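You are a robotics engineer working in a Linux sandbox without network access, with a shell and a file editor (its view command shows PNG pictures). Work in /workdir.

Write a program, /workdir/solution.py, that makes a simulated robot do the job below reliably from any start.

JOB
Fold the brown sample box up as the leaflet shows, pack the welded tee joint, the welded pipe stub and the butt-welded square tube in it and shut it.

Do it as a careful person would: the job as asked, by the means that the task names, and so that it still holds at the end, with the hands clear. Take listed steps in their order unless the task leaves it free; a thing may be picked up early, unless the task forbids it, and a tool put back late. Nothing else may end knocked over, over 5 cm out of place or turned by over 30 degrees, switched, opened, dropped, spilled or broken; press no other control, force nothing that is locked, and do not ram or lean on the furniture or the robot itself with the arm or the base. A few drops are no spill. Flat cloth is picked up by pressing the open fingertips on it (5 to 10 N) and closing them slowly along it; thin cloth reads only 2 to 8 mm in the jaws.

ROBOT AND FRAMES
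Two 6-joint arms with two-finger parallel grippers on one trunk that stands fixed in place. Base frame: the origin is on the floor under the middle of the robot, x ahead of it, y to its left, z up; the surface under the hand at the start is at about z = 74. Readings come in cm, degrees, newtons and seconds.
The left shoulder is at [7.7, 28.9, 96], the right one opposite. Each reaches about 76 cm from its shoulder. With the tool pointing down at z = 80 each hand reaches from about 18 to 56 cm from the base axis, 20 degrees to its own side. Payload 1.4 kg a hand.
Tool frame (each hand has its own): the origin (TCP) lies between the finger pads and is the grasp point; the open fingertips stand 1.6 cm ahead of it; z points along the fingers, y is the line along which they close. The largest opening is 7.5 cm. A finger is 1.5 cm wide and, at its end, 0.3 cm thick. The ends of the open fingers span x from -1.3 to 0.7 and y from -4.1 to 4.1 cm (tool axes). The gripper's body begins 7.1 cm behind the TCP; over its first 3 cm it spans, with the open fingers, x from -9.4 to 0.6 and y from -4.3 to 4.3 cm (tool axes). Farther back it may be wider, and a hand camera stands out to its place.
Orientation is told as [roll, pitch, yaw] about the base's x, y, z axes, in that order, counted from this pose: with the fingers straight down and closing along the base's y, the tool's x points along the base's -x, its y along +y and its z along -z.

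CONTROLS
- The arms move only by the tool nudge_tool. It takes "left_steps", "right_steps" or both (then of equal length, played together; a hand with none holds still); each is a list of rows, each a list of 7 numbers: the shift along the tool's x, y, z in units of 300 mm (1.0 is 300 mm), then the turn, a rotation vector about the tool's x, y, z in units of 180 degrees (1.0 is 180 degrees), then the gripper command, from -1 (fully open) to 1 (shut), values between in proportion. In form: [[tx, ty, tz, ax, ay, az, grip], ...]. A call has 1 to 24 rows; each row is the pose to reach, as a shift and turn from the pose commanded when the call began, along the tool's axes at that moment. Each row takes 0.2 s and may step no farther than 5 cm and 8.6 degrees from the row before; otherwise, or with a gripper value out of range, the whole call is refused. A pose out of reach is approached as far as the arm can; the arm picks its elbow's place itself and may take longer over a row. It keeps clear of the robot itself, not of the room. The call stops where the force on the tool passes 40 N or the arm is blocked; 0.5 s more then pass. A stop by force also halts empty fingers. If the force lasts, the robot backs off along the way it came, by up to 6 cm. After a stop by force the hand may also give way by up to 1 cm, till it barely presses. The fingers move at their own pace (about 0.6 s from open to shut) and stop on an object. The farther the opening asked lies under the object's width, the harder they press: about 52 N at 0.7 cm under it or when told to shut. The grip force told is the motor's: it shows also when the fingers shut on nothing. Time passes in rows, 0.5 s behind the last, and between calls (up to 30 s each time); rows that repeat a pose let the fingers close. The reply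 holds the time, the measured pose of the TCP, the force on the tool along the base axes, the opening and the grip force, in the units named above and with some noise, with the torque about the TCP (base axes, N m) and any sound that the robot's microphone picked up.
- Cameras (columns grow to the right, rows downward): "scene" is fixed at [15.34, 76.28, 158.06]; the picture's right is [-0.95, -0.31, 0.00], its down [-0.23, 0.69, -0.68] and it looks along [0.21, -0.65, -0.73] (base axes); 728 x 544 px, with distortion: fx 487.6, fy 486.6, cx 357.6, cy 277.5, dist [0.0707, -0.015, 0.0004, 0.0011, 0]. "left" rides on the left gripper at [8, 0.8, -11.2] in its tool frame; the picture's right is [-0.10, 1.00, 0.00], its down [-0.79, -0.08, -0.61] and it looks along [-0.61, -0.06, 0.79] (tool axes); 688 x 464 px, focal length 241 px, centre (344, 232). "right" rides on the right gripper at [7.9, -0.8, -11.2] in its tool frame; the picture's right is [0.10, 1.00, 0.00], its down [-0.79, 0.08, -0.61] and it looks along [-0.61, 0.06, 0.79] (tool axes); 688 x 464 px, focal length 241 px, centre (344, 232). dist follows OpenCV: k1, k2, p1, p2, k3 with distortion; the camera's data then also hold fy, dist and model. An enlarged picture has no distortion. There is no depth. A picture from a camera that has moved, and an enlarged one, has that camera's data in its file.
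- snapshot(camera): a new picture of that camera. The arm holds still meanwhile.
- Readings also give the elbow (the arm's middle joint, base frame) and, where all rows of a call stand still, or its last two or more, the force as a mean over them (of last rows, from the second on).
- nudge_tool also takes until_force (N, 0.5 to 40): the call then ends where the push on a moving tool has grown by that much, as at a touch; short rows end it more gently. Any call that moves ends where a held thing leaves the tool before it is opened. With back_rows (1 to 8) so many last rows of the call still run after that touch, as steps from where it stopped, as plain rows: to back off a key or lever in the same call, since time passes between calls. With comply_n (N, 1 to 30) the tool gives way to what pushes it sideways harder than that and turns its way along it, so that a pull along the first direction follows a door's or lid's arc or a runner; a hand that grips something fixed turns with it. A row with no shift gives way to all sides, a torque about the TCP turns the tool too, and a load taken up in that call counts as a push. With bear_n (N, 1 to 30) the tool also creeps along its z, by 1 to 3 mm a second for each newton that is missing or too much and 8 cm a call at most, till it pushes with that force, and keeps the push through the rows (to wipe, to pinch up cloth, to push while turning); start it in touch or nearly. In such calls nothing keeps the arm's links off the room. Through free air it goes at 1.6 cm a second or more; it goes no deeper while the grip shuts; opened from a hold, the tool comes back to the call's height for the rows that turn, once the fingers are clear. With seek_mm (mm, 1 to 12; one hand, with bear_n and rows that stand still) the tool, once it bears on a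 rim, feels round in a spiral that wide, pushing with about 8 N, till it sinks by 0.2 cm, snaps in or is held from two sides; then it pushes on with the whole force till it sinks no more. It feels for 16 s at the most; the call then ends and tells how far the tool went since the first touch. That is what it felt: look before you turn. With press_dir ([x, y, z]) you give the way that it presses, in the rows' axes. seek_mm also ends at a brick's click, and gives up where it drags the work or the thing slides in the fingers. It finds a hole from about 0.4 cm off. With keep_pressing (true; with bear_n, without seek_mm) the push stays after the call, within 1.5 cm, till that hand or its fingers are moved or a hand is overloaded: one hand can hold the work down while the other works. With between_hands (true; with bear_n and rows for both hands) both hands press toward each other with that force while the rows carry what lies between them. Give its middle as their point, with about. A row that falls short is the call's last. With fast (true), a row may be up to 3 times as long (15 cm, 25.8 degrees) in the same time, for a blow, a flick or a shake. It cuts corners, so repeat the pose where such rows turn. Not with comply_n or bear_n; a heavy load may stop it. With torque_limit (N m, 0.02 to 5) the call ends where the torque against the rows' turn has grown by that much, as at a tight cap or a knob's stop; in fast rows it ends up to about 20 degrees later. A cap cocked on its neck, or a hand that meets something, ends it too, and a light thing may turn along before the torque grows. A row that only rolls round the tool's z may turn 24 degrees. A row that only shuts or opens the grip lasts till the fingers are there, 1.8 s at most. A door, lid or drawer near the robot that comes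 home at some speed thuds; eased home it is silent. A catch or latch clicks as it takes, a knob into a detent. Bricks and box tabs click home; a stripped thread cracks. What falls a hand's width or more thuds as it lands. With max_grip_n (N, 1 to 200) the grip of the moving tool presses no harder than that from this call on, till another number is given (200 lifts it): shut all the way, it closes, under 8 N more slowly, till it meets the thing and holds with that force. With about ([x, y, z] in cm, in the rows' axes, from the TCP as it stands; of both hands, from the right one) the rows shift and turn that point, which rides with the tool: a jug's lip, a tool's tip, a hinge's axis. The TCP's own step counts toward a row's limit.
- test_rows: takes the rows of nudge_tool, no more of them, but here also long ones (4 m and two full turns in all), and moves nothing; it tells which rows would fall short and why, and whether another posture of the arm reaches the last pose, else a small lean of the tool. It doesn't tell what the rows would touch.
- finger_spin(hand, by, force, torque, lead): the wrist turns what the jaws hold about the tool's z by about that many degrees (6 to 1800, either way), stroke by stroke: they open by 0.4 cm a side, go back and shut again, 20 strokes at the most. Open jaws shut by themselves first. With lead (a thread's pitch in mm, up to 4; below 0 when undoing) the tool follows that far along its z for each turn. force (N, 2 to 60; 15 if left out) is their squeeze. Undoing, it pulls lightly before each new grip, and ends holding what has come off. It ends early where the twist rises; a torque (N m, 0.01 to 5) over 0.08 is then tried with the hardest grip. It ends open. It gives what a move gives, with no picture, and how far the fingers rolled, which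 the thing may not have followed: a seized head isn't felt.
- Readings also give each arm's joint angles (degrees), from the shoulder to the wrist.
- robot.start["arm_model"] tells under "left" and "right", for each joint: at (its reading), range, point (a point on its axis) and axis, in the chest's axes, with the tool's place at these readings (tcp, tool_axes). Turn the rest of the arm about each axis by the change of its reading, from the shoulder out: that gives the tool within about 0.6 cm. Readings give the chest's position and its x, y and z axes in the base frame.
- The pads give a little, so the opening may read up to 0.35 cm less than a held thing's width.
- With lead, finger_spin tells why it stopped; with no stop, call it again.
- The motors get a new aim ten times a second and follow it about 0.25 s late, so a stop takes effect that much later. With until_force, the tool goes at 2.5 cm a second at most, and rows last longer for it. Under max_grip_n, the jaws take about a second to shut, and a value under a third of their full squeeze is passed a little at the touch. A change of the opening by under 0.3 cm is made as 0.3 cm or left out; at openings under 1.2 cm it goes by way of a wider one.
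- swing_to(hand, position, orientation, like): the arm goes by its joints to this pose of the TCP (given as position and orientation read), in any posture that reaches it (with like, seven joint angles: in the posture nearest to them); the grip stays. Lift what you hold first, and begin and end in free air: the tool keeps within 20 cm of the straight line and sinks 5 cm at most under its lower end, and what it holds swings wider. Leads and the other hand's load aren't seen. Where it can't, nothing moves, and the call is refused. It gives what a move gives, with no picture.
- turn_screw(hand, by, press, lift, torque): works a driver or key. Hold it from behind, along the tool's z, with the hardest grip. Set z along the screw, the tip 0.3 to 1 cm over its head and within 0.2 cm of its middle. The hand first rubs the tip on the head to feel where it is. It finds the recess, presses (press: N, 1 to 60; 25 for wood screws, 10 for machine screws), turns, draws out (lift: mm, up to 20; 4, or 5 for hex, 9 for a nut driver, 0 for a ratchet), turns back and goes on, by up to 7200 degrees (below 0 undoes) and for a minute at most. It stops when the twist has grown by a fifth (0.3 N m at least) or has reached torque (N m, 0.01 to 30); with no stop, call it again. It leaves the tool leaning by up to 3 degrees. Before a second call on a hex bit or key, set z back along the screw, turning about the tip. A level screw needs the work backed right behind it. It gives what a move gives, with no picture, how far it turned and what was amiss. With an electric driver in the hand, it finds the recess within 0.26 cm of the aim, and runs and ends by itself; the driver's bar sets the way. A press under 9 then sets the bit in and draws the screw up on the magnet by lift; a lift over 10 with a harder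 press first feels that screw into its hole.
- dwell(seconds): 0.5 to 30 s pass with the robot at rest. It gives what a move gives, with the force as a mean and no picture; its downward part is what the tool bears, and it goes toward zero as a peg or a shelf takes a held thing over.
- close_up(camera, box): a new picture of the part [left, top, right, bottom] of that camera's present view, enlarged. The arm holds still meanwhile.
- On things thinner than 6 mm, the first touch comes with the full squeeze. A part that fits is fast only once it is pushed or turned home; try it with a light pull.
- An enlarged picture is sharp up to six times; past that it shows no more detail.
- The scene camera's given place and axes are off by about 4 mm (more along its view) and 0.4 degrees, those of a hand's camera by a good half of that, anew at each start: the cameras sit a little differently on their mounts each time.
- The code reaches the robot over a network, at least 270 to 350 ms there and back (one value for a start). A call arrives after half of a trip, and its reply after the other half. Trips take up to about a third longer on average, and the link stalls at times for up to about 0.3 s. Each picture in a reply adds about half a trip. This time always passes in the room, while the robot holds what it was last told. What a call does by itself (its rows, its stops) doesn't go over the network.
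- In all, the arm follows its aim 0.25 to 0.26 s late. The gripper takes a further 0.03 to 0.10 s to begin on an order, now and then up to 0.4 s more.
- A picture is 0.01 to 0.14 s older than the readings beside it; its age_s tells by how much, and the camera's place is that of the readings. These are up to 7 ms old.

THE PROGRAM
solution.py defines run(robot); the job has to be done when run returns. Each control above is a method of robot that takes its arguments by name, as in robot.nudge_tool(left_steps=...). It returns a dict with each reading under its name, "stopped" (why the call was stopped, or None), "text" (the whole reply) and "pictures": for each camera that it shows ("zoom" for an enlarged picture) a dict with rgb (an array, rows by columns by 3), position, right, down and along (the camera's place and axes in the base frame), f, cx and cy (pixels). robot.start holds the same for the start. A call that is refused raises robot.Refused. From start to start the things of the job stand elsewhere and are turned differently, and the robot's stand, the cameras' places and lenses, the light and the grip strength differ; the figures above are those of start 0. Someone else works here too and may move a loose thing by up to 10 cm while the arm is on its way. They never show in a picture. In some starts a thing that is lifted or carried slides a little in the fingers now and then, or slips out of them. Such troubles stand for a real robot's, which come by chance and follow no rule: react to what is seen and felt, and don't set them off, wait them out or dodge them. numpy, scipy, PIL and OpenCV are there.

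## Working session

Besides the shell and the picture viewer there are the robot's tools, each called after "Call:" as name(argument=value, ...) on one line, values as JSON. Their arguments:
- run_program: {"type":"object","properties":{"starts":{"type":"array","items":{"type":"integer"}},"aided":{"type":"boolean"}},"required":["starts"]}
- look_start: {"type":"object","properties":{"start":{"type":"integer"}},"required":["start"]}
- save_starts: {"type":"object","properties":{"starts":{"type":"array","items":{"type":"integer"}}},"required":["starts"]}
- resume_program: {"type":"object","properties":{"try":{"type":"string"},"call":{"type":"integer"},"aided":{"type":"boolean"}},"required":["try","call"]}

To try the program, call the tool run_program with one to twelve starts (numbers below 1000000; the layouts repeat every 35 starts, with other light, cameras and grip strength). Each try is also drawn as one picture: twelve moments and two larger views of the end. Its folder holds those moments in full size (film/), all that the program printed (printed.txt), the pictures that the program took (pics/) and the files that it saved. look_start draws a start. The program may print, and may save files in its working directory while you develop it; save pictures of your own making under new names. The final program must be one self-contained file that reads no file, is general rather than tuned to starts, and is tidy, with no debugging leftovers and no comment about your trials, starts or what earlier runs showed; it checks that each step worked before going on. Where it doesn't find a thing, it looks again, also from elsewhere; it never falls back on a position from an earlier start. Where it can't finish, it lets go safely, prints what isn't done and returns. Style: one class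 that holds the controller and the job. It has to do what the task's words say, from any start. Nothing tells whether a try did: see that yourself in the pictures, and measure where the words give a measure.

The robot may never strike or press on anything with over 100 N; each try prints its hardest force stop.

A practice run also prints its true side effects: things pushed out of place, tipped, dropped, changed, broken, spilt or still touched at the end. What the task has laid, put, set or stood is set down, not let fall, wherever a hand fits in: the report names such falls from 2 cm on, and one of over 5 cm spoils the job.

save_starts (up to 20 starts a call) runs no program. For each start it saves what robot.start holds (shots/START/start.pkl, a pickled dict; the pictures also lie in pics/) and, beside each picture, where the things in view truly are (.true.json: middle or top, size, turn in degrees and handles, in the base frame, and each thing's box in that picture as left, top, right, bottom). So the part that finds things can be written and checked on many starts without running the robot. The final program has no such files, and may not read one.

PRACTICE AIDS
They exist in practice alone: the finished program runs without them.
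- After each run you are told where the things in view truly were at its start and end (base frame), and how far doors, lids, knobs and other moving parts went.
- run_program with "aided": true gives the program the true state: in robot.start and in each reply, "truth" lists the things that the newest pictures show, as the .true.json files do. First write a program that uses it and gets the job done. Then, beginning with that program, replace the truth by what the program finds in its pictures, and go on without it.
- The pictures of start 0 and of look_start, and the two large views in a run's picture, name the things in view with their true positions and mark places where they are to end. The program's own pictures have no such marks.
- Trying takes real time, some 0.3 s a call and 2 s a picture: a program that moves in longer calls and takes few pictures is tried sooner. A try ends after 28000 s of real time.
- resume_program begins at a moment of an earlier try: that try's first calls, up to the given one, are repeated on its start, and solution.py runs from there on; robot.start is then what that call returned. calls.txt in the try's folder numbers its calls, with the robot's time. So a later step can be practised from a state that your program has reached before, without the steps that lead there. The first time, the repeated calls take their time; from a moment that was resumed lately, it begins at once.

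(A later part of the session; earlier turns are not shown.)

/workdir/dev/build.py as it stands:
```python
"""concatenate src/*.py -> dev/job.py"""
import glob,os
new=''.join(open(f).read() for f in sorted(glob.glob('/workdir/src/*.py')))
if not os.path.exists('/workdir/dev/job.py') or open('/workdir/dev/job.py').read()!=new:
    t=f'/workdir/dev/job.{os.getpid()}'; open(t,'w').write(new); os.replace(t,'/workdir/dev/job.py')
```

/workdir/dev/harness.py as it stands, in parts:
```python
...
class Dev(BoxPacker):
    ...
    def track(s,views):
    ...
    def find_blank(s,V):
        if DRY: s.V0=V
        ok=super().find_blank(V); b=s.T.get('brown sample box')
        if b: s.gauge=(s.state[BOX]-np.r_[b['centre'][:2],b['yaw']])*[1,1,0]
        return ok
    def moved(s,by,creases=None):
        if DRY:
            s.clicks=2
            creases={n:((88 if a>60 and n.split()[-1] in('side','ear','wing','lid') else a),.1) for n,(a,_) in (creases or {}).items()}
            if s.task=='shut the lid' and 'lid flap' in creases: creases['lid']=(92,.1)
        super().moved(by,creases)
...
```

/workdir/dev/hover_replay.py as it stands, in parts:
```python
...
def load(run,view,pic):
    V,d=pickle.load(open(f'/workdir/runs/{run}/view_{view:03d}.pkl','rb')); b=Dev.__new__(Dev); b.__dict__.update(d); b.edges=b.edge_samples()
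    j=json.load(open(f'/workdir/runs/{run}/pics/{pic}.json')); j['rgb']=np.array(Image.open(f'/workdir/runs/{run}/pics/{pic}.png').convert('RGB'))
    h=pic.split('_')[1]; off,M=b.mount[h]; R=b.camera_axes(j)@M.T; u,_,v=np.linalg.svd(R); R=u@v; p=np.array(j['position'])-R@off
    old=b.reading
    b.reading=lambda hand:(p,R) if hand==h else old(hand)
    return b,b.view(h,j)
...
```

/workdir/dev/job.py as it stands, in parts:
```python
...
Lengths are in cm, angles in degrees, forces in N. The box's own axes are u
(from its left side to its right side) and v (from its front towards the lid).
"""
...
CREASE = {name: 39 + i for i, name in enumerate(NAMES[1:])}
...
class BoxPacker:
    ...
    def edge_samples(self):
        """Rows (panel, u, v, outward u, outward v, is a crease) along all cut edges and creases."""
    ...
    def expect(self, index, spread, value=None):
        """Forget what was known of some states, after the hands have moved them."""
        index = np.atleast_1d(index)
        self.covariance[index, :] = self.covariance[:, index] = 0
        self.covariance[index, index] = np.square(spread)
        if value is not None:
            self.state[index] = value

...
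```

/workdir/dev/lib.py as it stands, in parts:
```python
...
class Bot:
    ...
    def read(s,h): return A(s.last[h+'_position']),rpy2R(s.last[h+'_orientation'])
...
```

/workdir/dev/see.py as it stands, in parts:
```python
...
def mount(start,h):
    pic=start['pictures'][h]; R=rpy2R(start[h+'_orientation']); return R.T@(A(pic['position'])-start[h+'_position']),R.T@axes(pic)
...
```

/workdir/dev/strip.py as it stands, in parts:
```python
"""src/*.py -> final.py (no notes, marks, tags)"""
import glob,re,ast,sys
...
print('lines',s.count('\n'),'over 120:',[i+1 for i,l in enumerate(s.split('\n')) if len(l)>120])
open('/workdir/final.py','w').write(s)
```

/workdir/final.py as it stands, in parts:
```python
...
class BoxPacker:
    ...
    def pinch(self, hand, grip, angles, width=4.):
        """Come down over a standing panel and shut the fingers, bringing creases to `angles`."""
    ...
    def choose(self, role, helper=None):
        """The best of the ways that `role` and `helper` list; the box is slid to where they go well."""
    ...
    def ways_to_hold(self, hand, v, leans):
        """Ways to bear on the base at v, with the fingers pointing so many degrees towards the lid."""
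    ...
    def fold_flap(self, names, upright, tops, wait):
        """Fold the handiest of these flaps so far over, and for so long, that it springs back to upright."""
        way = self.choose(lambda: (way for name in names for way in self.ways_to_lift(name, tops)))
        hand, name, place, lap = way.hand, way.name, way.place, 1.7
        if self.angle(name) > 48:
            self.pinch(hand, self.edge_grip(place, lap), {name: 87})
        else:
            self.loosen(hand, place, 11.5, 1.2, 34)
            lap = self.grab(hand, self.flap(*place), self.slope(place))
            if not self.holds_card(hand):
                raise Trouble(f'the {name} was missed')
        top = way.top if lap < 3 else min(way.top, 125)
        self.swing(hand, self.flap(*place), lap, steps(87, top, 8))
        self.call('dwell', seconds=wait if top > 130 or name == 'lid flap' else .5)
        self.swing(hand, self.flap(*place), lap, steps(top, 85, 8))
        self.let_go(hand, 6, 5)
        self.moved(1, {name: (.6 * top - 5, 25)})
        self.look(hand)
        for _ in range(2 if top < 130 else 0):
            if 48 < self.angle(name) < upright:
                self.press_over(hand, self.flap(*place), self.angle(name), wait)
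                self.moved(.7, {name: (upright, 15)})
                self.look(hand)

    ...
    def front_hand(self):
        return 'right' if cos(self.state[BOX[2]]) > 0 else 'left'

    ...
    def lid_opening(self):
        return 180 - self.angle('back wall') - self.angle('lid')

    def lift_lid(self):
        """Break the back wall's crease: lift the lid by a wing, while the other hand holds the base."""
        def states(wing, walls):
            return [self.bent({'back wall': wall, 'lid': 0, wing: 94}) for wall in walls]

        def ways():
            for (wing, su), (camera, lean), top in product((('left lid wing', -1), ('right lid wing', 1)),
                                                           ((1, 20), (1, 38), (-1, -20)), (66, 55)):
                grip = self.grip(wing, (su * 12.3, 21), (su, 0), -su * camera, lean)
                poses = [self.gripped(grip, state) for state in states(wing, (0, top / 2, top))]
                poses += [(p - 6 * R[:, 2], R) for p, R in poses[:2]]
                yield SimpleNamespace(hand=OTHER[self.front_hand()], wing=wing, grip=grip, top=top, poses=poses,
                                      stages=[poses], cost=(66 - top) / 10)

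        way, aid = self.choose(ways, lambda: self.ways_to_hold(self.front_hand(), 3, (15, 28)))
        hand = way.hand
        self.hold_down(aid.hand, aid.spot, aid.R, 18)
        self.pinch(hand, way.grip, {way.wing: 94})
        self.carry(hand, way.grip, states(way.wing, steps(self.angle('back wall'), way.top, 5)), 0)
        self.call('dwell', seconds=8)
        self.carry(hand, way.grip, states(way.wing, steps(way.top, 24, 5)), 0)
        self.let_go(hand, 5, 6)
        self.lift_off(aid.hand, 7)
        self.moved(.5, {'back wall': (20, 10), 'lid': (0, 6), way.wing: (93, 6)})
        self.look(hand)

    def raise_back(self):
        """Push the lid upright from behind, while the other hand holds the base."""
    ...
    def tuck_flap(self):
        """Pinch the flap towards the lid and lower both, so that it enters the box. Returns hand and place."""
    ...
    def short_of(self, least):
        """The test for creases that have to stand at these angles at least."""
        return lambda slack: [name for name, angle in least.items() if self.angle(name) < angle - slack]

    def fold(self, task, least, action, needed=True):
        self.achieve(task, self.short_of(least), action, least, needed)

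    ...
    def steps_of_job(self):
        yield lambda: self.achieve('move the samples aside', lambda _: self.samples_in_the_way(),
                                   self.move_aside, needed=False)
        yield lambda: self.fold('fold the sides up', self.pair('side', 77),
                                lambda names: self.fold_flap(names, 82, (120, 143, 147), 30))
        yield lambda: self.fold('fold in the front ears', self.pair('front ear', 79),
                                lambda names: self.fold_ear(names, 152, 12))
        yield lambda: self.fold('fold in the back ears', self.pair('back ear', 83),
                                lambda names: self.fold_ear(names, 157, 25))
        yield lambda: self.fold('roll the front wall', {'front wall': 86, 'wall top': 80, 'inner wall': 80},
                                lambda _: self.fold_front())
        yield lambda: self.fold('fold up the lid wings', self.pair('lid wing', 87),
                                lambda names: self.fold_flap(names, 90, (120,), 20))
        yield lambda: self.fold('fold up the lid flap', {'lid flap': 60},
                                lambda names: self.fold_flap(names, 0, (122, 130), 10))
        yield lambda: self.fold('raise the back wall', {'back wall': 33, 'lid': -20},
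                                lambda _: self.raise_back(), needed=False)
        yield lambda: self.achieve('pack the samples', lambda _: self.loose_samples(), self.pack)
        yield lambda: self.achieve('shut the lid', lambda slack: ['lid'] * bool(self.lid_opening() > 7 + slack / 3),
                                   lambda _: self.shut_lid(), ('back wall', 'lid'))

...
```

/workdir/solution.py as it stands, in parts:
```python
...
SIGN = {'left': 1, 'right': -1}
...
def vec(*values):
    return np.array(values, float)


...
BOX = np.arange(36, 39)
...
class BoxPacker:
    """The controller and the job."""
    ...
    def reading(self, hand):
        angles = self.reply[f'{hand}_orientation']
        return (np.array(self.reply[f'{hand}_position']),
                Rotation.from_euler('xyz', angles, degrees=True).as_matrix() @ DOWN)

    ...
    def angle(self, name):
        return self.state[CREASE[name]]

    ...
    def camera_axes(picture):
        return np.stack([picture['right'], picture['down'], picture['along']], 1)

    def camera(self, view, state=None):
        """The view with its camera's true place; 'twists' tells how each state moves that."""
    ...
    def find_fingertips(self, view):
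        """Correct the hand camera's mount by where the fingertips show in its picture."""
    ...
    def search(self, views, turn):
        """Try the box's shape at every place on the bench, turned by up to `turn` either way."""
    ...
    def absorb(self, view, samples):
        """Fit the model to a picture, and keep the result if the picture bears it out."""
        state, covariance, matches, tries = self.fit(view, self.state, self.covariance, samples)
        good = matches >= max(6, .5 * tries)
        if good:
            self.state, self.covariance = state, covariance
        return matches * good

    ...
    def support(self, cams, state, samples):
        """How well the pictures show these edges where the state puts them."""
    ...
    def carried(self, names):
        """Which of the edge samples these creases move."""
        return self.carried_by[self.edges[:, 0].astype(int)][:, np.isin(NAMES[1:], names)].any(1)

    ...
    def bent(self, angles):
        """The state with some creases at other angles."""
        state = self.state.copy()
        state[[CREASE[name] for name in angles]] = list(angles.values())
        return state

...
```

View /tmp/m.png

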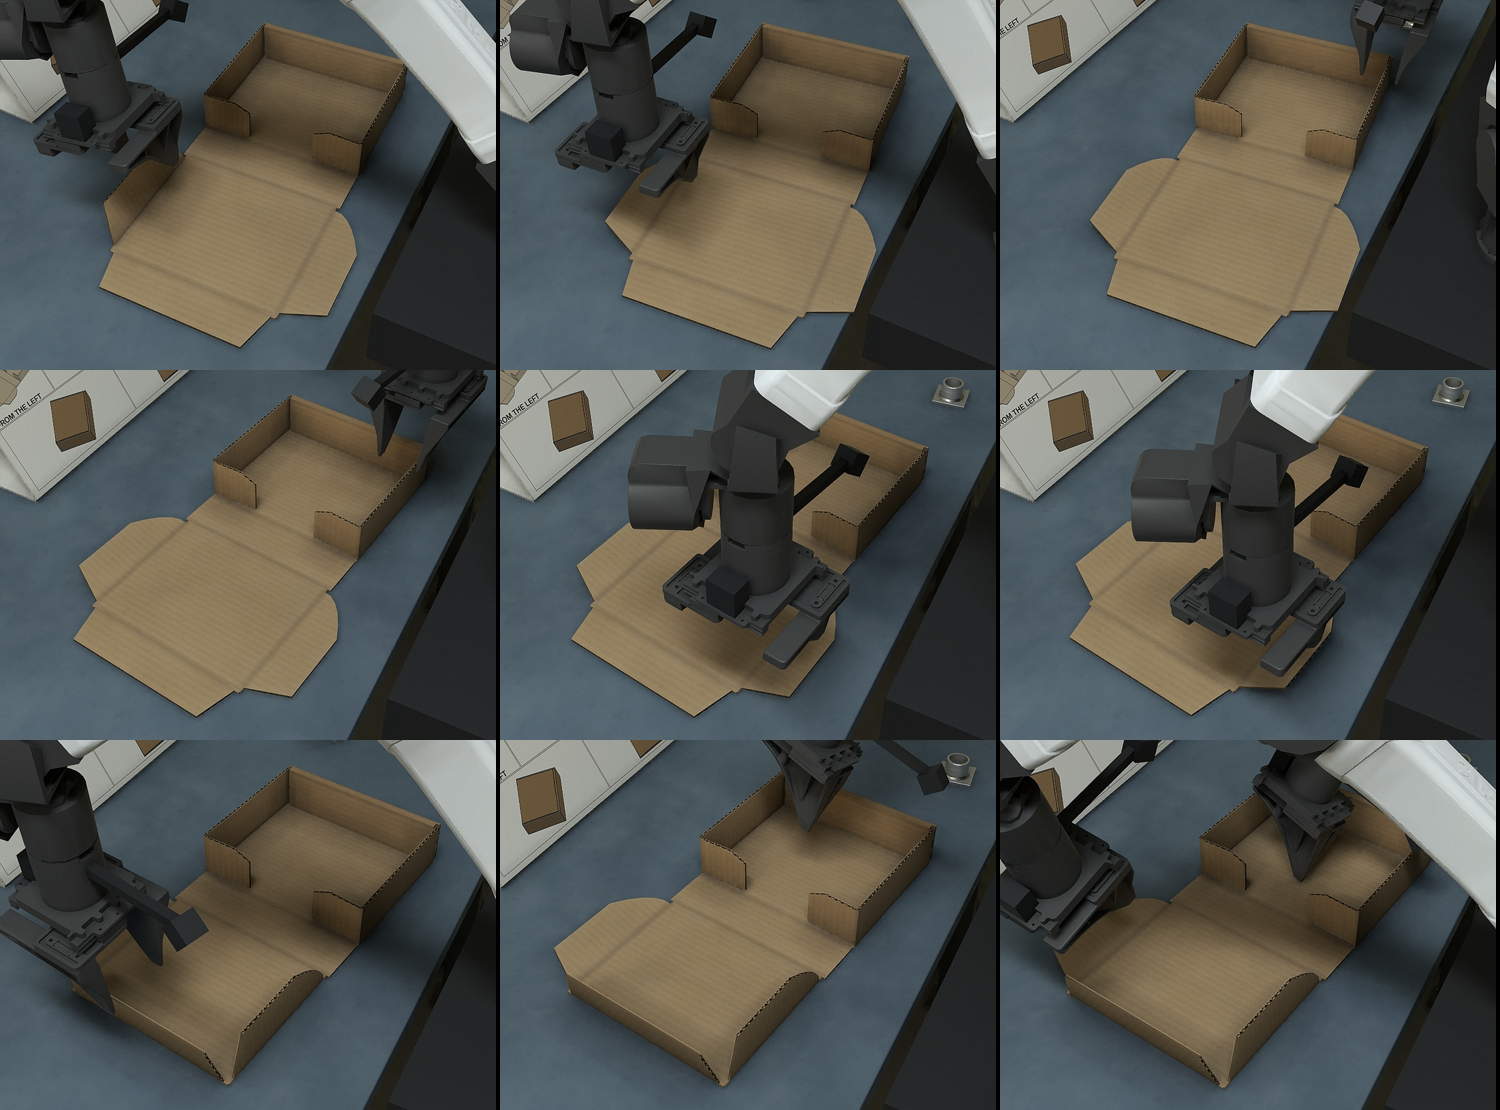

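```bash
cd /workdir; cp -r src src_old21; cp solution.py solution_run112.py
grep -n "self.pinch(hand, way.grip, {way.wing: 94}" -B3 -A2 src/h_lid.py; grep -n "def raise_back" -A6 src/h_lid.py; grep -n "def shut_lid" -A18 src/h_lid.py; sed -n 1,60p dev/harness.py | cut -c1-220
cat > dev/wing_replay.py <<'E'
import sys,json,pickle,runpy,time,numpy as np
from types import SimpleNamespace
from PIL import Image
M=runpy.run_path('/workdir/solution.py'); globals().update({k:v for k,v in M.items() if not k.startswith('__')})
run='/workdir/runs/112_start139/pics/'
def pic(n):
    j=json.load(open(run+n+'.json')); j['rgb']=np.array(Image.open(run+n+'.png').convert('RGB')); return j
start=pickle.load(open('/workdir/shots/139/start.pkl','rb'))
b=BoxPacker(SimpleNamespace(start=start))
views=[b.view(n,start['pictures'][n]) for n in ('scene','left','right')]
for v in views[1:]: b.find_fingertips(v)
print(b.find_blank(views),b.state[BOX])
def view(n):
    j=pic(n); h=n.split('_')[1]
    if h=='zoom': return b.view('scene',j)
    off,Mo=b.mount[h]; R=b.camera_axes(j)@Mo.T; u,_,v=np.linalg.svd(R); R=u@v; p=np.array(j['position'])-R@off
    old=b.reading; b.reading=lambda hand:(p,R) if hand==h else old(hand)
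    w=b.view(h,j); del b.reading; return w
b.moved(0,{**b.pair('side',(89,2)),**b.pair('front ear',(90,1)),**b.pair('back ear',(88,3)),'front wall':(90,1),'wall top':(90,1),'inner wall':(90,1),**b.pair('lid wing',(92,2)),'lid flap':(75,3)})
v=view('418_zoom'); b.search([v],180)
for s in (2,.7):
    b.moved(s); print(b.absorb(v,b.edges),b.state[BOX])
pickle.dump((b.state,b.covariance),open('/tmp/s139.pkl','wb'))
S=b.state.copy(),b.covariance.copy()
for pair in (('437_zoom','438_right'),('459_zoom','460_right'),('481_zoom','482_right'),('503_zoom','504_right')):
  for prior in ((92,30),(45,30)):
    b.state,b.covariance=S[0].copy(),S[1].copy()
    b.moved(0,{**b.pair('lid wing',prior),'back wall':(0,30),'lid':(0,30)}); b.moved(2)
    t=time.time(); m=b.track([view(n) for n in pair])
    print(pair,prior,m,np.round(b.state[BOX],1),{k:round(b.angle(k)) for k in ('left lid wing','right lid wing','back wall','lid','lid flap')},round(time.time()-t,1),flush=True)
E
timeout 150 python3 dev/wing_replay.py
```

```text
21-        way, aid = self.choose(ways, lambda: self.ways_to_hold(self.front_hand(), 3, (15, 28)))
22-        hand = way.hand
23-        self.hold_down(aid.hand, aid.spot, aid.R, 18); self.note('held', aid.hand)
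24:        self.pinch(hand, way.grip, {way.wing: 94})
25-        self.carry(hand, way.grip, states(way.wing, steps(self.angle('back wall'), way.top, 5)), 0); self.note('up', hand)
26-        self.call('dwell', seconds=8)
33:    def raise_back(self):
34-        """Push the lid upright from behind, while the other hand holds the base."""
35-        wall, lid = self.angle('back wall'), self.angle('lid')
36-        if wall < 10:
37-            return self.lift_lid()
38-        back = [(89, lid, 3, 0, 90, OPEN, 0, 0), (55, lid, 3, .5, 90, OPEN, 0, 0),
39-                (42, lid, -1, 1.5, 88, OPEN, 0, 0), (42, lid, -6.5, 1.5, 84, OPEN, 0, 0)]
132:    def shut_lid(self):
133-        """Swing the lid over, tuck its flap in, and hold it down until its creases have set."""
134-        if self.lid_opening() > 15:
135-            hand, place = self.tuck_flap()
136-        else:
137-            way = self.choose(lambda: self.ways_astride_lid(self.push_corners(), PRESS))
138-            hand, place = way.hand, way.place
139-            self.follow_lid(hand, place, [self.push_lid(hand, place), PRESS[0]])
140-        self.follow_lid(hand, place, PRESS)
141-        self.call('dwell', seconds=25)
142-        self.lift_off(hand, 8)
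143-        self.call('dwell', seconds=10)
144-        self.moved(1, {'back wall': (88, 15), 'lid': (90, 20), 'lid flap': (88, 1), **self.pair('lid wing', (92, 2))})
145-        self.look(hand); self.note('end')
import sys,pickle,os,time,json; sys.path.insert(0,'/workdir/dev')
import runpy; runpy.run_path('/workdir/dev/build.py')
from job import *
import job
np.set_printoptions(precision=2,suppress=True,linewidth=200)
SHORT={n:''.join(w[0] for w in n.split()).upper() for n in NAMES}
VERBOSE,FIX=False,True
DRY=bool(os.environ.get('DRY'))
class Dev(BoxPacker):
    def __init__(s,robot,resume=None):
        s.n=0; s.T={}; s.k=0; s.log=[]
        if resume:
            run,name=resume
            if not os.path.exists(f'/workdir/runs/{run}/mark_{name}.pkl'):
                V,d=pickle.load(open(f'/workdir/runs/{run}/view_{name:03d}.pkl','rb')); s.__dict__.update(d); s.edges=s.edge_samples(); s.reply=s.reply|{'pictures':{}}
                s.scene={**pickle.load(open(f"/workdir/shots/{int(run.split('start')[1])%35}/start.pkl",'rb'))['pictures']['scene'],'name':'scene'} if 'scene' not in d else d['scene']
                BoxPacker.track(s,[s.view(v['name'],v) for v in V])
            else: s.__dict__.update(pickle.load(open(f'/workdir/runs/{run}/mark_{name}.pkl','rb')))
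            s.packed=dict(s.packed); s.tried=getattr(s,'tried',Counter()); s.confused=False; s.jams=Counter(); s.packing=getattr(s,"packing",False); s.robot=robot; s.log=[]; s.clicks=getattr(s,'clicks',0); s.edges=s.edge
            if DRY: robot.resume(s)
        else: super().__init__(robot)
        s.take(robot.start)
    def take(s,r):
        for t in r.get('truth') or []: s.T[t['name'].replace('brown sample box ','')]=t
    def mark(s,name):
        print('MARK',name,'call',s.n,'t',s.reply['t'])
        if DRY: return
        pickle.dump({k:v for k,v in s.__dict__.items() if k not in('robot','log')}|{'reply':s.reply|{'pictures':{}}},open(f'mark_{s.n}.pkl','wb'))
    def call(s,name,**k):
        if s.n>s.cap and not DRY: raise TimeoutError
        s.n+=1; r=super().call(name,**k); s.take(r)
        if r.get('stopped'): print('STOPPED',s.n,r['stopped'][:70])
        for l in r.get('text','').split('\n'):
            if l and not l.startswith(('t:','left_','right_','chest','left joints','right joints','taken','stop')) and 'its own' not in l: print('NOTE',s.n,l[:200])
        return r
    def move(s,ways,step=3.,turn=7.,hold=0,**k):
        P={h:s.rows(h,w,step,turn) for h,w in ways.items()}; n=max(map(len,P.values()))
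        cur={h:(P[h]+P[h][-1:]*n)[:n] if h in P else [(*s.command[h],s.jaws[h])]*n for h in HANDS}
        B={h:[s.body(h,*x) for x in cur[h][::2]+cur[h][-1:]] for h in HANDS}
        g=min(s.gap(a,b) for a,b in zip(*B.values())); m=min(s.freedom(h,p,R) for h in P for p,R,_ in P[h])
        pl=min((np.linalg.norm(np.maximum(0,np.maximum(vec(-15,-43,86)-b[:-9,:3],b[:-9,:3]-vec(15,43,92))),axis=1)-b[:-9,3]).min() for h in P for b in B[h])
        if g<.5 or m<1 or pl<1: print(f'WARN call {s.n+1} gap {g:.1f} joint {m:.0f} plat {pl:.1f}')
        return super().move(ways,step,turn,hold,**k)
    def aim(s,hand,point,R,at=TIP,push=None): return super().aim(hand,point,R,at,None if DRY else push)
    def freedom(s,hand,p,R):
        q,spare=s.joints_for(hand,p,R); return min((q-JOINT_RANGE[:,0]).min(),(JOINT_RANGE[:,1]-q).min(),8*spare)
    def truth(s):
        b=s.T.get('brown sample box')
        if not b:
            e=s.est(); last=getattr(s,'last_est',''); s.last_est=e
            return '' if e==last else '~'+e
        return ' '.join(f"{SHORT[n]}={s.T[n]['now']:.0f}" for n in NAMES[1:] if n in s.T and abs(s.T[n]['now'])>=1.5 and (s.show is None or SHORT[n] in s.show))+f" |{b['centre'][0]},{b['centre'][1]},{b['yaw']:.0f}"+(f" t
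    def est(s): return ' '.join(f"{SHORT[n]}={s.angle(n):.0f}" for n in NAMES[1:] if abs(s.angle(n))>=1.5)+' |%.1f,%.1f,%.1f'%tuple(s.state[BOX])
    def note(s,tag,hand=None,*more):
        if DRY and not tag.startswith('cho'): return
        o=f"w{s.width(hand):.2f} g{s.reply[hand+'_gripper_force']:.0f} F{np.round(s.reply[hand+'_force']).astype(int)}" if hand else ''
        if hand and s.tips:
            p,R=s.tool(hand); B,t=(x[0] for x in s.frames())
            o+=' tips '+' '.join(str(np.round((p+R@(PAD+Y*k*s.width(hand)/2)-t)@B+[0,0,.15],1)) for k in(-1,1))+' z'+str(np.round(R[:,2]@B,2))
        print(f'[{s.n}] {tag}',o,*[np.round(m,2) if not isinstance(m,str) else m for m in more],*(() if tag.startswith('cho') else ('T:',s.truth())))
True [37.81540344 10.61024704 24.68046867]
248 [37.18405596  8.39081302 -8.38391096]
255 [37.18733211  8.35888497 -8.37786118]
('437_zoom', '438_right') (92, 30) [np.int64(302), np.int64(219)] [37.3  8.2 -8.4] {'left lid wing': 95, 'right lid wing': 23, 'back wall': -5, 'lid': 5, 'lid flap': 77} 4.6
('437_zoom', '438_right') (45, 30) [np.int64(309), np.int64(222)] [37.3  8.2 -8.4] {'left lid wing': 94, 'right lid wing': 19, 'back wall': -3, 'lid': 3, 'lid flap': 77} 4.5
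('459_zoom', '460_right') (92, 30) [np.int64(293), np.int64(215)] [37.3  8.1 -8.5] {'left lid wing': 95, 'right lid wing': 25, 'back wall': -5, 'lid': 6, 'lid flap': 77} 4.7
('459_zoom', '460_right') (45, 30) [np.int64(304), np.int64(214)] [37.2  8.1 -8.4] {'left lid wing': 93, 'right lid wing': 19, 'back wall': -3, 'lid': 3, 'lid flap': 77} 4.4
('481_zoom', '482_right') (92, 30) [np.int64(294), np.int64(221)] [37.3  8.  -8.4] {'left lid wing': 95, 'right lid wing': 25, 'back wall': -5, 'lid': 6, 'lid flap': 77} 4.5
('481_zoom', '482_right') (45, 30) [np.int64(304), np.int64(222)] [37.2  8.  -8.4] {'left lid wing': 93, 'right lid wing': 19, 'back wall': -3, 'lid': 3, 'lid flap': 77} 4.7
('503_zoom', '504_right') (92, 30) [np.int64(291), np.int64(223)] [37.3  7.9 -8.4] {'left lid wing': 95, 'right lid wing': 25, 'back wall': -5, 'lid': 6, 'lid flap': 77} 4.7
('503_zoom', '504_right') (45, 30) [np.int64(310), np.int64(225)] [37.2  7.9 -8.4] {'left lid wing': 93, 'right lid wing': 19, 'back wall': -3, 'lid': 3, 'lid flap': 77} 4.7
```

Call:
save_starts(starts=[131,138,159,125,127,130,119,112])

```text
shots/131: start.pkl, pics/000_scene.true.json, pics/000_right.true.json, pics/000_left.true.json
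shots/138: start.pkl, pics/000_scene.true.json, pics/000_right.true.json, pics/000_left.true.json
shots/159: start.pkl, pics/000_scene.true.json, pics/000_right.true.json, pics/000_left.true.json
shots/125: start.pkl, pics/000_scene.true.json, pics/000_right.true.json, pics/000_left.true.json
shots/127: start.pkl, pics/000_scene.true.json, pics/000_right.true.json, pics/000_left.true.json
shots/130: start.pkl, pics/000_scene.true.json, pics/000_right.true.json, pics/000_left.true.json
shots/119: start.pkl, pics/000_scene.true.json, pics/000_right.true.json, pics/000_left.true.json
shots/112: start.pkl, pics/000_scene.true.json, pics/000_right.true.json, pics/000_left.true.json
```

```bash
cd /workdir; cat > dev/shut_replay.py <<'E'
import sys,json,pickle,runpy,time,glob,os,numpy as np
from types import SimpleNamespace
from PIL import Image
M=runpy.run_path('/workdir/solution.py'); globals().update({k:v for k,v in M.items() if not k.startswith('__')})
for r in sys.argv[1:]:
    run=f'/workdir/runs/{r}/pics/'
    def pic(n):
        j=json.load(open(run+n+'.json')); j['rgb']=np.array(Image.open(run+n+'.png').convert('RGB')); return j
    start=pickle.load(open(f"/workdir/shots/{r.split('start')[1]}/start.pkl",'rb'))
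    b=BoxPacker(SimpleNamespace(start=start))
    views=[b.view(n,start['pictures'][n]) for n in ('scene','left','right')]
    for v in views[1:]: b.find_fingertips(v)
    b.find_blank(views)
    names=sorted(os.path.basename(f)[:-4] for f in glob.glob(run+'*.png'))
    pairs=[(a,c) for a,c in zip(names,names[1:]) if a.endswith('zoom') and int(c[:3])==int(a[:3])+1]
    def load(pair):
        j=pic(pair[1]); h=pair[1].split('_')[1]
        off,Mo=b.mount[h]; R=b.camera_axes(j)@Mo.T; u,_,v=np.linalg.svd(R); R=u@v; p=np.array(j['position'])-R@off
        b.reading=lambda hand:(p,R) if hand==h else (vec(25,40*SIGN[hand],105),BoxPacker.reading(b,hand)[1])
        return [b.view('scene',pic(pair[0])),b.view(h,j)]
    opened={'back wall':0 if '139' in r else 44,'lid':0}
    b.moved(0,{**b.pair('side',(89,2)),**b.pair('front ear',(90,1)),**b.pair('back ear',(88,3)),'front wall':(90,1),'wall top':(90,1),'inner wall':(90,1),**b.pair('lid wing',(92,2)),'lid flap':(75,3),'back wall':(opened['back wall'],8),'lid':(0,8)})
    V=load(pairs[-3]); b.search(V,180)
    for s in (2,.7): b.moved(s); m0=b.absorb(V[0],b.edges[~b.carried(['back wall'])])
    V=load(pairs[-1])
    b.moved(1.5, {'back wall': (88, 15), 'lid': (90, 20), 'lid flap': (88, 1), **b.pair('lid wing', (92, 2))})
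    m=b.track(V); cams=[b.camera(v) for v in V]; E=b.edges[b.carried(['back wall'])]
    print(r,pairs[-1][0],m0,list(map(int,m)),np.round(b.state[BOX],1),round(b.angle('back wall')),round(b.angle('lid')),
          'shut',[round(b.support([c],b.state,E)) for c in cams],'open',[round(b.support([c],b.bent({**opened,'lid flap':75}),E)) for c in cams],flush=True)
E
export OMP_NUM_THREADS=1 OPENBLAS_NUM_THREADS=1
timeout 150 python3 dev/shut_replay.py 112_start139 112_start131 112_start138 112_start159 108_start112 > /tmp/a.txt 2>&1 &
timeout 150 python3 dev/shut_replay.py 110_start125 110_start127 110_start130 108_start119 > /tmp/b.txt 2>&1; wait; cat /tmp/a.txt /tmp/b.txt
```

```text
112_start139 678_zoom 122 [144, 85] [36.6  4.9 -6.8] 99 80 shut [21, 21] open [6, -6]
112_start131 723_zoom 0 [0, 0] [ 32.   11.  -51.9] 79 81 shut [-6, -1] open [-27, -10]
112_start138 697_zoom 0 [0, 0] [67.  13.  59.5] 109 108 shut [-6, -11] open [-31, -12]
112_start159 520_zoom 118 [165, 80] [ 37.   10.3 -10.6] 90 90 shut [67, 55] open [-25, -12]
108_start112 580_zoom 0 [0, 0] [ 38.  14. -45.] 85 99 shut [0, -7] open [-22, -9]
110_start125 915_zoom 0 [0, 0] [ 36.   14.  -37.8] 85 102 shut [-15, -3] open [-26, -6]
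110_start127 666_zoom 0 [0, 0] [37.   6.  65.9] 103 90 shut [-20, -7] open [-9, 0]
110_start130 614_zoom 0 [0, 0] [ 33.    4.  -19.8] 106 99 shut [-3, 1] open [-12, -5]
108_start119 651_zoom 92 [151, 78] [37.3 10.  -7.8] 90 90 shut [66, 52] open [-26, -12]
```

```bash
cd /workdir; cat > dev/press_replay.py <<'E'
import sys,glob,re; sys.path.insert(0,'/workdir/dev')
from harness import *
k=int(sys.argv[1]); t0=time.time()
files=sorted([f for f in glob.glob('/workdir/runs/*/view_*.pkl') if int(f.split('/')[3][:3])>=92],reverse=True)[k::2]
for f in files:
    if time.time()-t0>110: break
    try: V,d=pickle.load(open(f,'rb'))
    except Exception as e: continue
    C=d['covariance']; names=[n for n in ('left side','right side','left lid wing','right lid wing') if abs(C[CREASE[n],CREASE[n]]-225)<1e-6 and d['state'][CREASE[n]] in (82,90)]
    if not names: continue
    n=names[0]; out=[]
    b=Dev.__new__(Dev); b.__dict__.update(d); b.edges=b.edge_samples(); S=b.state.copy(),C.copy()
    W=[b.view(v['name'],v) for v in V]
    for s in (15,30):
        b.state,b.covariance=S[0].copy(),S[1].copy(); b.expect(CREASE[n],s); BoxPacker.track(b,W); out.append(round(b.angle(n),1))
    print(f[14:],n,out,'true',b.T.get(n,{}).get('now'),flush=True)
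print('done',len(files))
E
export OMP_NUM_THREADS=1 OPENBLAS_NUM_THREADS=1
timeout 140 python3 dev/press_replay.py 0 > /tmp/a.txt 2>&1 &
sleep 2; timeout 140 python3 dev/press_replay.py 1 > /tmp/b.txt 2>&1; wait; cat /tmp/a.txt /tmp/b.txt | tail -70
```

```text
107_start134/view_361.pkl left lid wing [np.float64(95.7), np.float64(95.9)] true None
107_start134/view_315.pkl right lid wing [np.float64(90.6), np.float64(90.7)] true None
107_start134/view_285.pkl right lid wing [np.float64(84.4), np.float64(84.6)] true None
107_start129/view_307.pkl right lid wing [np.float64(91.6), np.float64(91.9)] true None
107_start115/view_499.pkl left lid wing [np.float64(96.0), np.float64(95.1)] true None
107_start115/view_453.pkl right lid wing [np.float64(88.0), np.float64(88.1)] true None
107_start115/view_236.pkl left side [np.float64(80.3), np.float64(80.1)] true None
107_start108/view_333.pkl right lid wing [np.float64(87.5), np.float64(87.3)] true None
107_start108/view_094.pkl left side [np.float64(83.8), np.float64(83.9)] true None
106_start126/view_113.pkl left side [np.float64(81.0), np.float64(80.0)] true None
106_start121/view_060.pkl left side [np.float64(79.0), np.float64(80.7)] true None
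106_start113/view_168.pkl left side [np.float64(84.5), np.float64(84.4)] true None
106_start107/view_123.pkl left side [np.float64(86.1), np.float64(86.3)] true None
099_start88/view_137.pkl left side [np.float64(77.6), np.float64(77.3)] true 83.3
099_start75/view_072.pkl left side [np.float64(77.2), np.float64(77.1)] true 80.9
099_start70/view_089.pkl left side [np.float64(95.0), np.float64(96.0)] true 94.7
099_start102/view_057.pkl right side [np.float64(82.5), np.float64(82.4)] true 83.7
092_start62/view_119.pkl left side [np.float64(80.9), np.float64(80.7)] true 82.7
092_start48/view_140.pkl left side [np.float64(77.8), np.float64(78.0)] true 81.3
092_start39/view_090.pkl left side [np.float64(80.9), np.float64(86.0)] true 80.9
done 745
107_start134/view_306.pkl right lid wing [np.float64(89.7), np.float64(89.6)] true None
107_start134/view_276.pkl right lid wing [np.float64(71.2), np.float64(71.1)] true None
107_start134/view_086.pkl left side [np.float64(83.1), np.float64(83.0)] true None
107_start129/view_394.pkl left lid wing [np.float64(98.2), np.float64(98.4)] true None
107_start129/view_298.pkl right lid wing [np.float64(87.6), np.float64(87.9)] true None
107_start129/view_111.pkl left side [np.float64(85.0), np.float64(84.0)] true None
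107_start115/view_444.pkl right lid wing [np.float64(77.2), np.float64(77.0)] true None
107_start115/view_245.pkl left side [np.float64(82.1), np.float64(82.0)] true None
107_start108/view_388.pkl left lid wing [np.float64(98.5), np.float64(98.0)] true None
107_start108/view_342.pkl right lid wing [np.float64(91.8), np.float64(91.6)] true None
107_start108/view_085.pkl left side [np.float64(81.5), np.float64(81.3)] true None
106_start126/view_104.pkl left side [np.float64(80.8), np.float64(80.7)] true None
106_start121/view_051.pkl left side [np.float64(78.3), np.float64(77.8)] true None
099_start88/view_147.pkl left side [np.float64(87.0), np.float64(86.0)] true 92.8
099_start75/view_082.pkl left side [np.float64(91.0), np.float64(90.4)] true 89.2
099_start70/view_080.pkl left side [np.float64(79.0), np.float64(79.3)] true 84.5
092_start67/view_071.pkl right side [np.float64(84.6), np.float64(83.4)] true 84.6
092_start62/view_109.pkl left side [np.float64(77.7), np.float64(77.9)] true 80.0
092_start48/view_150.pkl left side [np.float64(85.0), np.float64(84.0)] true 88.4
092_start39/view_099.pkl left side [np.float64(88.9), np.float64(87.9)] true 88.4
done 744
```

```bash
cd /workdir; python3 - <<'E'
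import glob
def sub(old,new):
    hits=[f for f in glob.glob('src/*.py') if old in open(f).read()]
    assert len(hits)==1 and open(hits[0]).read().count(old)==1,(old,hits)
    s=open(hits[0]).read(); open(hits[0],'w').write(s.replace(old,new))
sub("self.moved(.7, {name: (upright, 15)})","self.moved(.7, {name: (upright, 30)})")
sub("""        way, aid = self.choose(ways, lambda: self.ways_to_hold(self.front_hand(), 3, (15, 28)))
""","""        if self.short_of(self.pair('lid wing', 60))(0):
            return self.fold_wings()
        way, aid = self.choose(ways, lambda: self.ways_to_hold(self.front_hand(), 3, (15, 28)))
""")
sub("""        self.pinch(hand, way.grip, {way.wing: 94})
""","""        try:
            self.pinch(hand, way.grip, {way.wing: 94})
        except Trouble:
            self.moved(0, {way.wing: (45, 30)})
            raise
""")
sub("""    def lift_lid(self):
""","""    def fold_wings(self):
        self.fold('fold up the lid wings', self.pair('lid wing', 87),
                  lambda names: self.fold_flap(names, 90, (120,), 20))

    def lift_lid(self):
""")
sub("""        yield lambda: self.fold('fold up the lid wings', self.pair('lid wing', 87),
                                lambda names: self.fold_flap(names, 90, (120,), 20))
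""","""        yield self.fold_wings
""")
sub("""        if self.lid_opening() > 15:
            hand, place = self.tuck_flap()
""","""        if self.lid_opening() > 170:
            return self.raise_back()
        if self.lid_opening() > 15:
            hand, place = self.tuck_flap()
""")
E
python3 dev/strip.py; diff solution.py final.py; sed -n '/^class Mock/,$p' dev/harness.py | cut -c1-240; sed -n '/def look/,+22p' dev/harness.py | cut -c1-240; cat dev/dryall.py | cut -c1-240
```

```text
lines 2051 over 120: []
1425c1425
<                 self.moved(.7, {name: (upright, 15)})
---
>                 self.moved(.7, {name: (upright, 30)})
1616a1617,1620
>     def fold_wings(self):
>         self.fold('fold up the lid wings', self.pair('lid wing', 87),
>                   lambda names: self.fold_flap(names, 90, (120,), 20))
> 
1630a1635,1636
>         if self.short_of(self.pair('lid wing', 60))(0):
>             return self.fold_wings()
1634c1640,1644
<         self.pinch(hand, way.grip, {way.wing: 94})
---
>         try:
>             self.pinch(hand, way.grip, {way.wing: 94})
>         except Trouble:
>             self.moved(0, {way.wing: (45, 30)})
>             raise
1742a1753,1754
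>         if self.lid_opening() > 170:
>             return self.raise_back()
2016,2017c2028
<         yield lambda: self.fold('fold up the lid wings', self.pair('lid wing', 87),
<                                 lambda names: self.fold_flap(names, 90, (120,), 20))
---
>         yield self.fold_wings
class Mock:
    class Refused(Exception): pass
    def __init__(s,n):
        s.start=pickle.load(open(f'/workdir/shots/{n%35}/start.pkl','rb')); T={}
        for c in ['scene','left','right']:
            for t in json.load(open(f'/workdir/shots/{n%35}/pics/000_{c}.true.json'))['things']: T[t['name']]=t
        s.start['truth']=list(T.values()); s.r=dict(s.start); s.r['text']=''
        s.c={h:(np.array(s.start[h+'_position']),Rotation.from_euler('xyz',s.start[h+'_orientation'],degrees=True).as_matrix()@DOWN) for h in HANDS}
    def resume(s,b):
        s.c=dict(b.command); s.start=dict(s.start,truth=[]); s.r={**b.reply,'truth':[],'text':'','stopped':None,'pictures':s.r['pictures']}
    def nudge_tool(s,**k):
        for h in HANDS:
            if h+'_steps' in k:
                r=np.array(k[h+'_steps'][-1]); p,R=s.c[h]; s.c[h]=(p+R@r[:3]*30,R@rot(r[3:6]*180)); s.r[h+'_gripper_width']=max(.25,3.75*(1-r[6]))
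                s.r[h+'_position']=list(s.c[h][0]); s.r[h+'_orientation']=list(Rotation.from_matrix(s.c[h][1]@DOWN).as_euler('xyz',degrees=True))
        return dict(s.r)
    def snapshot(s,camera): return dict(s.r)
    def close_up(s,camera,box): return {**s.r,'pictures':{**s.r['pictures'],'zoom':s.r['pictures'][camera]}}
    def dwell(s,seconds): return dict(s.r)
"""dry run of the whole job on several layouts: compact report"""
import os,sys,io,contextlib,re,traceback; os.environ['DRY']='1'; os.environ['OMP_NUM_THREADS']='1'; os.environ['OPENBLAS_NUM_THREADS']='1'; sys.path.insert(0,'/workdir/dev')
import harness
from multiprocessing import Pool
os.makedirs('/tmp/dry',exist_ok=True); os.chdir('/tmp/dry')
def one(n):
    o=io.StringIO()
    with contextlib.redirect_stdout(o):
        try: b=harness.Dev(harness.Mock(n)); b.go()
        except Exception: print('CRASH',traceback.format_exc()[-300:].replace('\n',' '))
    t=o.getvalue(); open(f'{n}.txt','w').write(t); L=t.split('\n')
    sc=[float(l.split()[-1]) for l in L if '] chose' in l]
    warn=[l[10:] for l in L if l.startswith('WARN')]
    other=sorted({l[:70] for l in L if l and not l.startswith(('[','MARK','WARN'))})
    return f"{n}: calls {b.n} slides {t.count('] choose')-t.count('] chose')} low {[round(s,1) for s in sc if s<3]} warns {len(warn)} {warn[:2]} {other}"
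if __name__=='__main__':
    for r in Pool(2).imap(one,list(map(int,sys.argv[1:])) or range(35)): print(r,flush=True)
```

```bash
cd /workdir; python3 - <<'E'
s=open('dev/wing_replay.py').read().split("b.moved(0,{**b.pair('side'")[0].replace('/workdir/solution.py','/workdir/final.py')
s+='''
b.moved(0,{**b.pair('side',(89,2)),**b.pair('front ear',(90,1)),**b.pair('back ear',(88,3)),'front wall':(90,1),'wall top':(90,1),'inner wall':(90,1),'right lid wing':(20,3)})
v=view('345_zoom'); b.search([v],180)
for s in (2,.7):
    b.moved(s); print(b.absorb(v,b.edges),b.state[BOX])
b.moved(1); print(b.track([view('345_zoom'),view('346_left')]))
b.moved(2); b.moved(0,{'right lid wing':(60,25)}); print(b.track([view('328_zoom'),view('329_left')]),b.state[BOX],b.angle('right lid wing'))
S=b.state.copy(),b.covariance.copy()
for sp in (15,30):
    b.state,b.covariance=S[0].copy(),S[1].copy(); b.moved(.7,{'right lid wing':(90,sp)})
    print(sp,b.track([view('338_zoom'),view('339_left')]),b.angle('right lid wing'))
'''
open('dev/wing_replay2.py','w').write(s)
E
timeout 100 python3 dev/wing_replay2.py
```

```text
True [37.81540344 10.61024704 24.68046867]
249 [36.44339348  9.22568213  5.31300624]
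256 [36.40326463  9.21866716  5.31457659]
[np.int64(257), np.int64(56)]
[np.int64(266), np.int64(68)] [37.17372475  9.92953294  1.69080326] 61.37173796321858
15 [np.int64(246), np.int64(45)] 93.0
30 [np.int64(266), np.int64(70)] 15.862892218776157
```

```bash
cd /workdir; sed -n 60,125p dev/harness.py | cut -c1-200; timeout 200 python3 dev/dryall.py 34 19
```

```text
        print(f'[{s.n}] {tag}',o,*[np.round(m,2) if not isinstance(m,str) else m for m in more],*(() if tag.startswith('cho') else ('T:',s.truth())))
    def overlay(s,view,tag=''):
        cam=s.camera(view); im=view['rgb'].copy(); e,px,_,_,on=s.visible_edges(cam,s.frames(),s.edges)
        for p,o in zip(px,on): cv2.circle(im,(int(p[0]),int(p[1])),1,(255,0,0) if o else (0,255,0),-1)
        cv2.putText(im,tag,(4,18),0,.6,(255,255,0),2); return im[...,::-1]
    def errors(s):
        b=s.T.get('brown sample box')
        if not b or not hasattr(s,'gauge'): return np.zeros(3),{}
        d=s.state[BOX]-s.gauge-np.r_[b['centre'][:2],b['yaw']]; d[2]=wrap(d[2])
        return d,{n:s.angle(n)-s.T[n]['now'] for n in NAMES[1:] if n in s.T}
    def track(s,views):
        if DRY: return [100]*len(views)
        pickle.dump(([{k:x for k,x in v.items() if k not in('light','tone')} for v in views],{k:v for k,v in s.__dict__.items() if k not in('robot','log','scene')}|{'scene':s.scene|{'rgb':np.zeros(s.s
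        t=time.process_time(); m=super().track(views); t=time.process_time()-t; d,e=s.errors()
        cv2.imwrite(f'ov_{s.n:03d}.png',np.hstack([cv2.resize(i,(i.shape[1]*464//i.shape[0],464)) for i in (s.overlay(v,f'{s.n}') for v in views)]))
        bad=abs(d[:2]).max()>.9 or abs(d[2])>2.5 or any(abs(x)>9 for x in e.values())
        if bad or VERBOSE: print(f'[{s.n}] look {list(map(int,m))}',np.round(d,1),*[f'{SHORT[n]}{x:+.0f}' for n,x in e.items() if abs(x)>2.5],'BAD'*int(bad))
        if bad and FIX: s.cheat()
        return m
    def peek(s,hand):
        if s.peeking and not DRY: s.call('snapshot',camera=hand)
    cap=760; peeking=False; show=None; tips=False
    def cheat(s,box=True,spread=2.):
        "take angles (and a rough box pose) from the truth"
        if DRY: return
        for n in NAMES[1:]:
            if n in s.T: s.expect(CREASE[n],spread if abs(s.T[n]['now'])>1 else .3,s.T[n]['now'])
        b=s.T['brown sample box']
        if box: s.expect(BOX,[.4,.4,1],np.r_[b['centre'][:2],b['yaw']]+s.gauge)
    def find_blank(s,V):
        if DRY: s.V0=V
        ok=super().find_blank(V); b=s.T.get('brown sample box')
        if b: s.gauge=(s.state[BOX]-np.r_[b['centre'][:2],b['yaw']])*[1,1,0]
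        return ok
    def moved(s,by,creases=None):
        if DRY:
            s.clicks=2
            creases={n:((88 if a>60 and n.split()[-1] in('side','ear','wing','lid') else a),.1) for n,(a,_) in (creases or {}).items()}
            if s.task=='shut the lid' and 'lid flap' in creases: creases['lid']=(92,.1)
        super().moved(by,creases)
    def find_samples(s,view):
        if not DRY: return super().find_samples(view)
        if not hasattr(s,'world'): s.world={k:SimpleNamespace(kind=k,centre=np.array(t['centre'][:2]),yaw=t['yaw'],match=.9) for k in SAMPLES for n,t in s.T.items() if k in n}
        return [{j:SimpleNamespace(**{**p.__dict__,'kind':j,'match':.9*(j==k)}) for j in SAMPLES} for k,p in s.world.items()]
    def put_down(s,hand,kind,p,R):
        if DRY: s.world[kind]=SimpleNamespace(kind=kind,centre=p[:2],yaw=atan2(R[1,0],R[0,0]),match=.9)
        super().put_down(hand,kind,p,R)
        s.note('placed',None,kind,'seen' if kind in s.parts or kind in s.packed else 'NOT SEEN',*[str(t['centre'])+str(t['tilt']) for n,t in s.T.items() if kind in n])
    def map_bench(s,V):
        if DRY: V=s.V0
        super().map_bench(V)
    def go(s,first=0,last=99):
        import traceback
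        if not DRY: job.ATTEMPTS=4
        if first==0: s.get_bearings()
        for st in list(s.steps_of_job())[first:last+1]:
            try: st()
            except (Trouble,s.robot.Refused) as t:
                print('NOT DONE',s.task,t); s.withdraw()
                if DRY: return
            except TimeoutError: print('OUT OF CALLS'); return
            except Exception:
                print('CRASH',s.task,traceback.format_exc()); s.withdraw()
        s.withdraw(); s.show=None; s.call('snapshot',camera='scene'); s.note('END')
class Mock:
    class Refused(Exception): pass
34: calls 418 slides 2 low [] warns 2 ['343 gap 0.4 joint 12 plat 26.4', '345 gap 0.4 joint 16 plat 26.6'] ['                                                                   ~~~', '                                                             ~~~~~~~~~', '                               ^^^^^^^^^^^^^^^^^^^^^^^^^^^^^^', '                               self.move_aside, needed=False)', '                             ~~~~~~~~~~~~~~~~~^^^^^^^^^^^^', '                             ~~~~~~~~~~~~~~~~~~^^', '                  ~~~~~~~~~~~~^^^^^^^^^^^^^^^^^^^^^^^^^^^^^^^^^^^^^^^^', '         ~~^^', '    names = left_to_do(3 * max(0, attempts - 1))', '    patches = unpacked(0)', '    return [fits for fits in self.find_samples(view, tint)', '    return [kind for kind in self.loose_samples() if self.parts[kind].', '    self.see_samples(self.close_up(prism(product((self.bench_edge, 72)', '    try: st()', "    yield lambda: self.achieve('move the samples aside', lambda _: sel", "    yield lambda: self.achieve('pack the samples', lambda _: self.loos", '    ~~~~~~~~~~~~~~~~^^^^^^^^^^^^^^^^^^^^^^^^^^^^^^^^^^^^^^^^^^^^^^^^^^', '  File "/workdir/dev/harness.py", line 116, in go', '  File "/workdir/dev/job.py", line 1802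, in unpacked', '  File "/workdir/dev/job.py", line 1806, in see_samples', '  File "/workdir/dev/job.py", line 1833, in loose_samples', '  File "/workdir/dev/job.py", line 1909, in samples_in_the_way', '  File "/workdir/dev/job.py", line 2010, in achieve', '  File "/workdir/dev/job.py", line 2038, in <lambda>', '  File "/workdir/dev/job.py", line 2053, in <lambda>', 'CRASH move the samples aside Traceback (most recent call last):', 'CRASH pack the samples Traceback (most recent call last):', 'TypeError: Dev.find_samples() takes 2 positional arguments but 3 were ']
19: calls 432 slides 4 low [] warns 0 [] ['                                                                   ~~~', '                                                             ~~~~~~~~~', '                               ^^^^^^^^^^^^^^^^^^^^^^^^^^^^^^', '                               self.move_aside, needed=False)', '                             ~~~~~~~~~~~~~~~~~^^^^^^^^^^^^', '                             ~~~~~~~~~~~~~~~~~~^^', '                  ~~~~~~~~~~~~^^^^^^^^^^^^^^^^^^^^^^^^^^^^^^^^^^^^^^^^', '         ~~^^', '    names = left_to_do(3 * max(0, attempts - 1))', '    patches = unpacked(0)', '    return [fits for fits in self.find_samples(view, tint)', '    return [kind for kind in self.loose_samples() if self.parts[kind].', '    self.see_samples(self.close_up(prism(product((self.bench_edge, 72)', '    try: st()', "    yield lambda: self.achieve('move the samples aside', lambda _: sel", "    yield lambda: self.achieve('pack the samples', lambda _: self.loos", '    ~~~~~~~~~~~~~~~~^^^^^^^^^^^^^^^^^^^^^^^^^^^^^^^^^^^^^^^^^^^^^^^^^^', '  File "/workdir/dev/harness.py", line 116, in go', '  File "/workdir/dev/job.py", line 1802, in unpacked', '  File "/workdir/dev/job.py", line 1806, in see_samples', '  File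 "/workdir/dev/job.py", line 1833, in loose_samples', '  File "/workdir/dev/job.py", line 1909, in samples_in_the_way', '  File "/workdir/dev/job.py", line 2010, in achieve', '  File "/workdir/dev/job.py", line 2038, in <lambda>', '  File "/workdir/dev/job.py", line 2053, in <lambda>', 'CRASH move the samples aside Traceback (most recent call last):', 'CRASH pack the samples Traceback (most recent call last):', 'TypeError: Dev.find_samples() takes 2 positional arguments but 3 were ']
```

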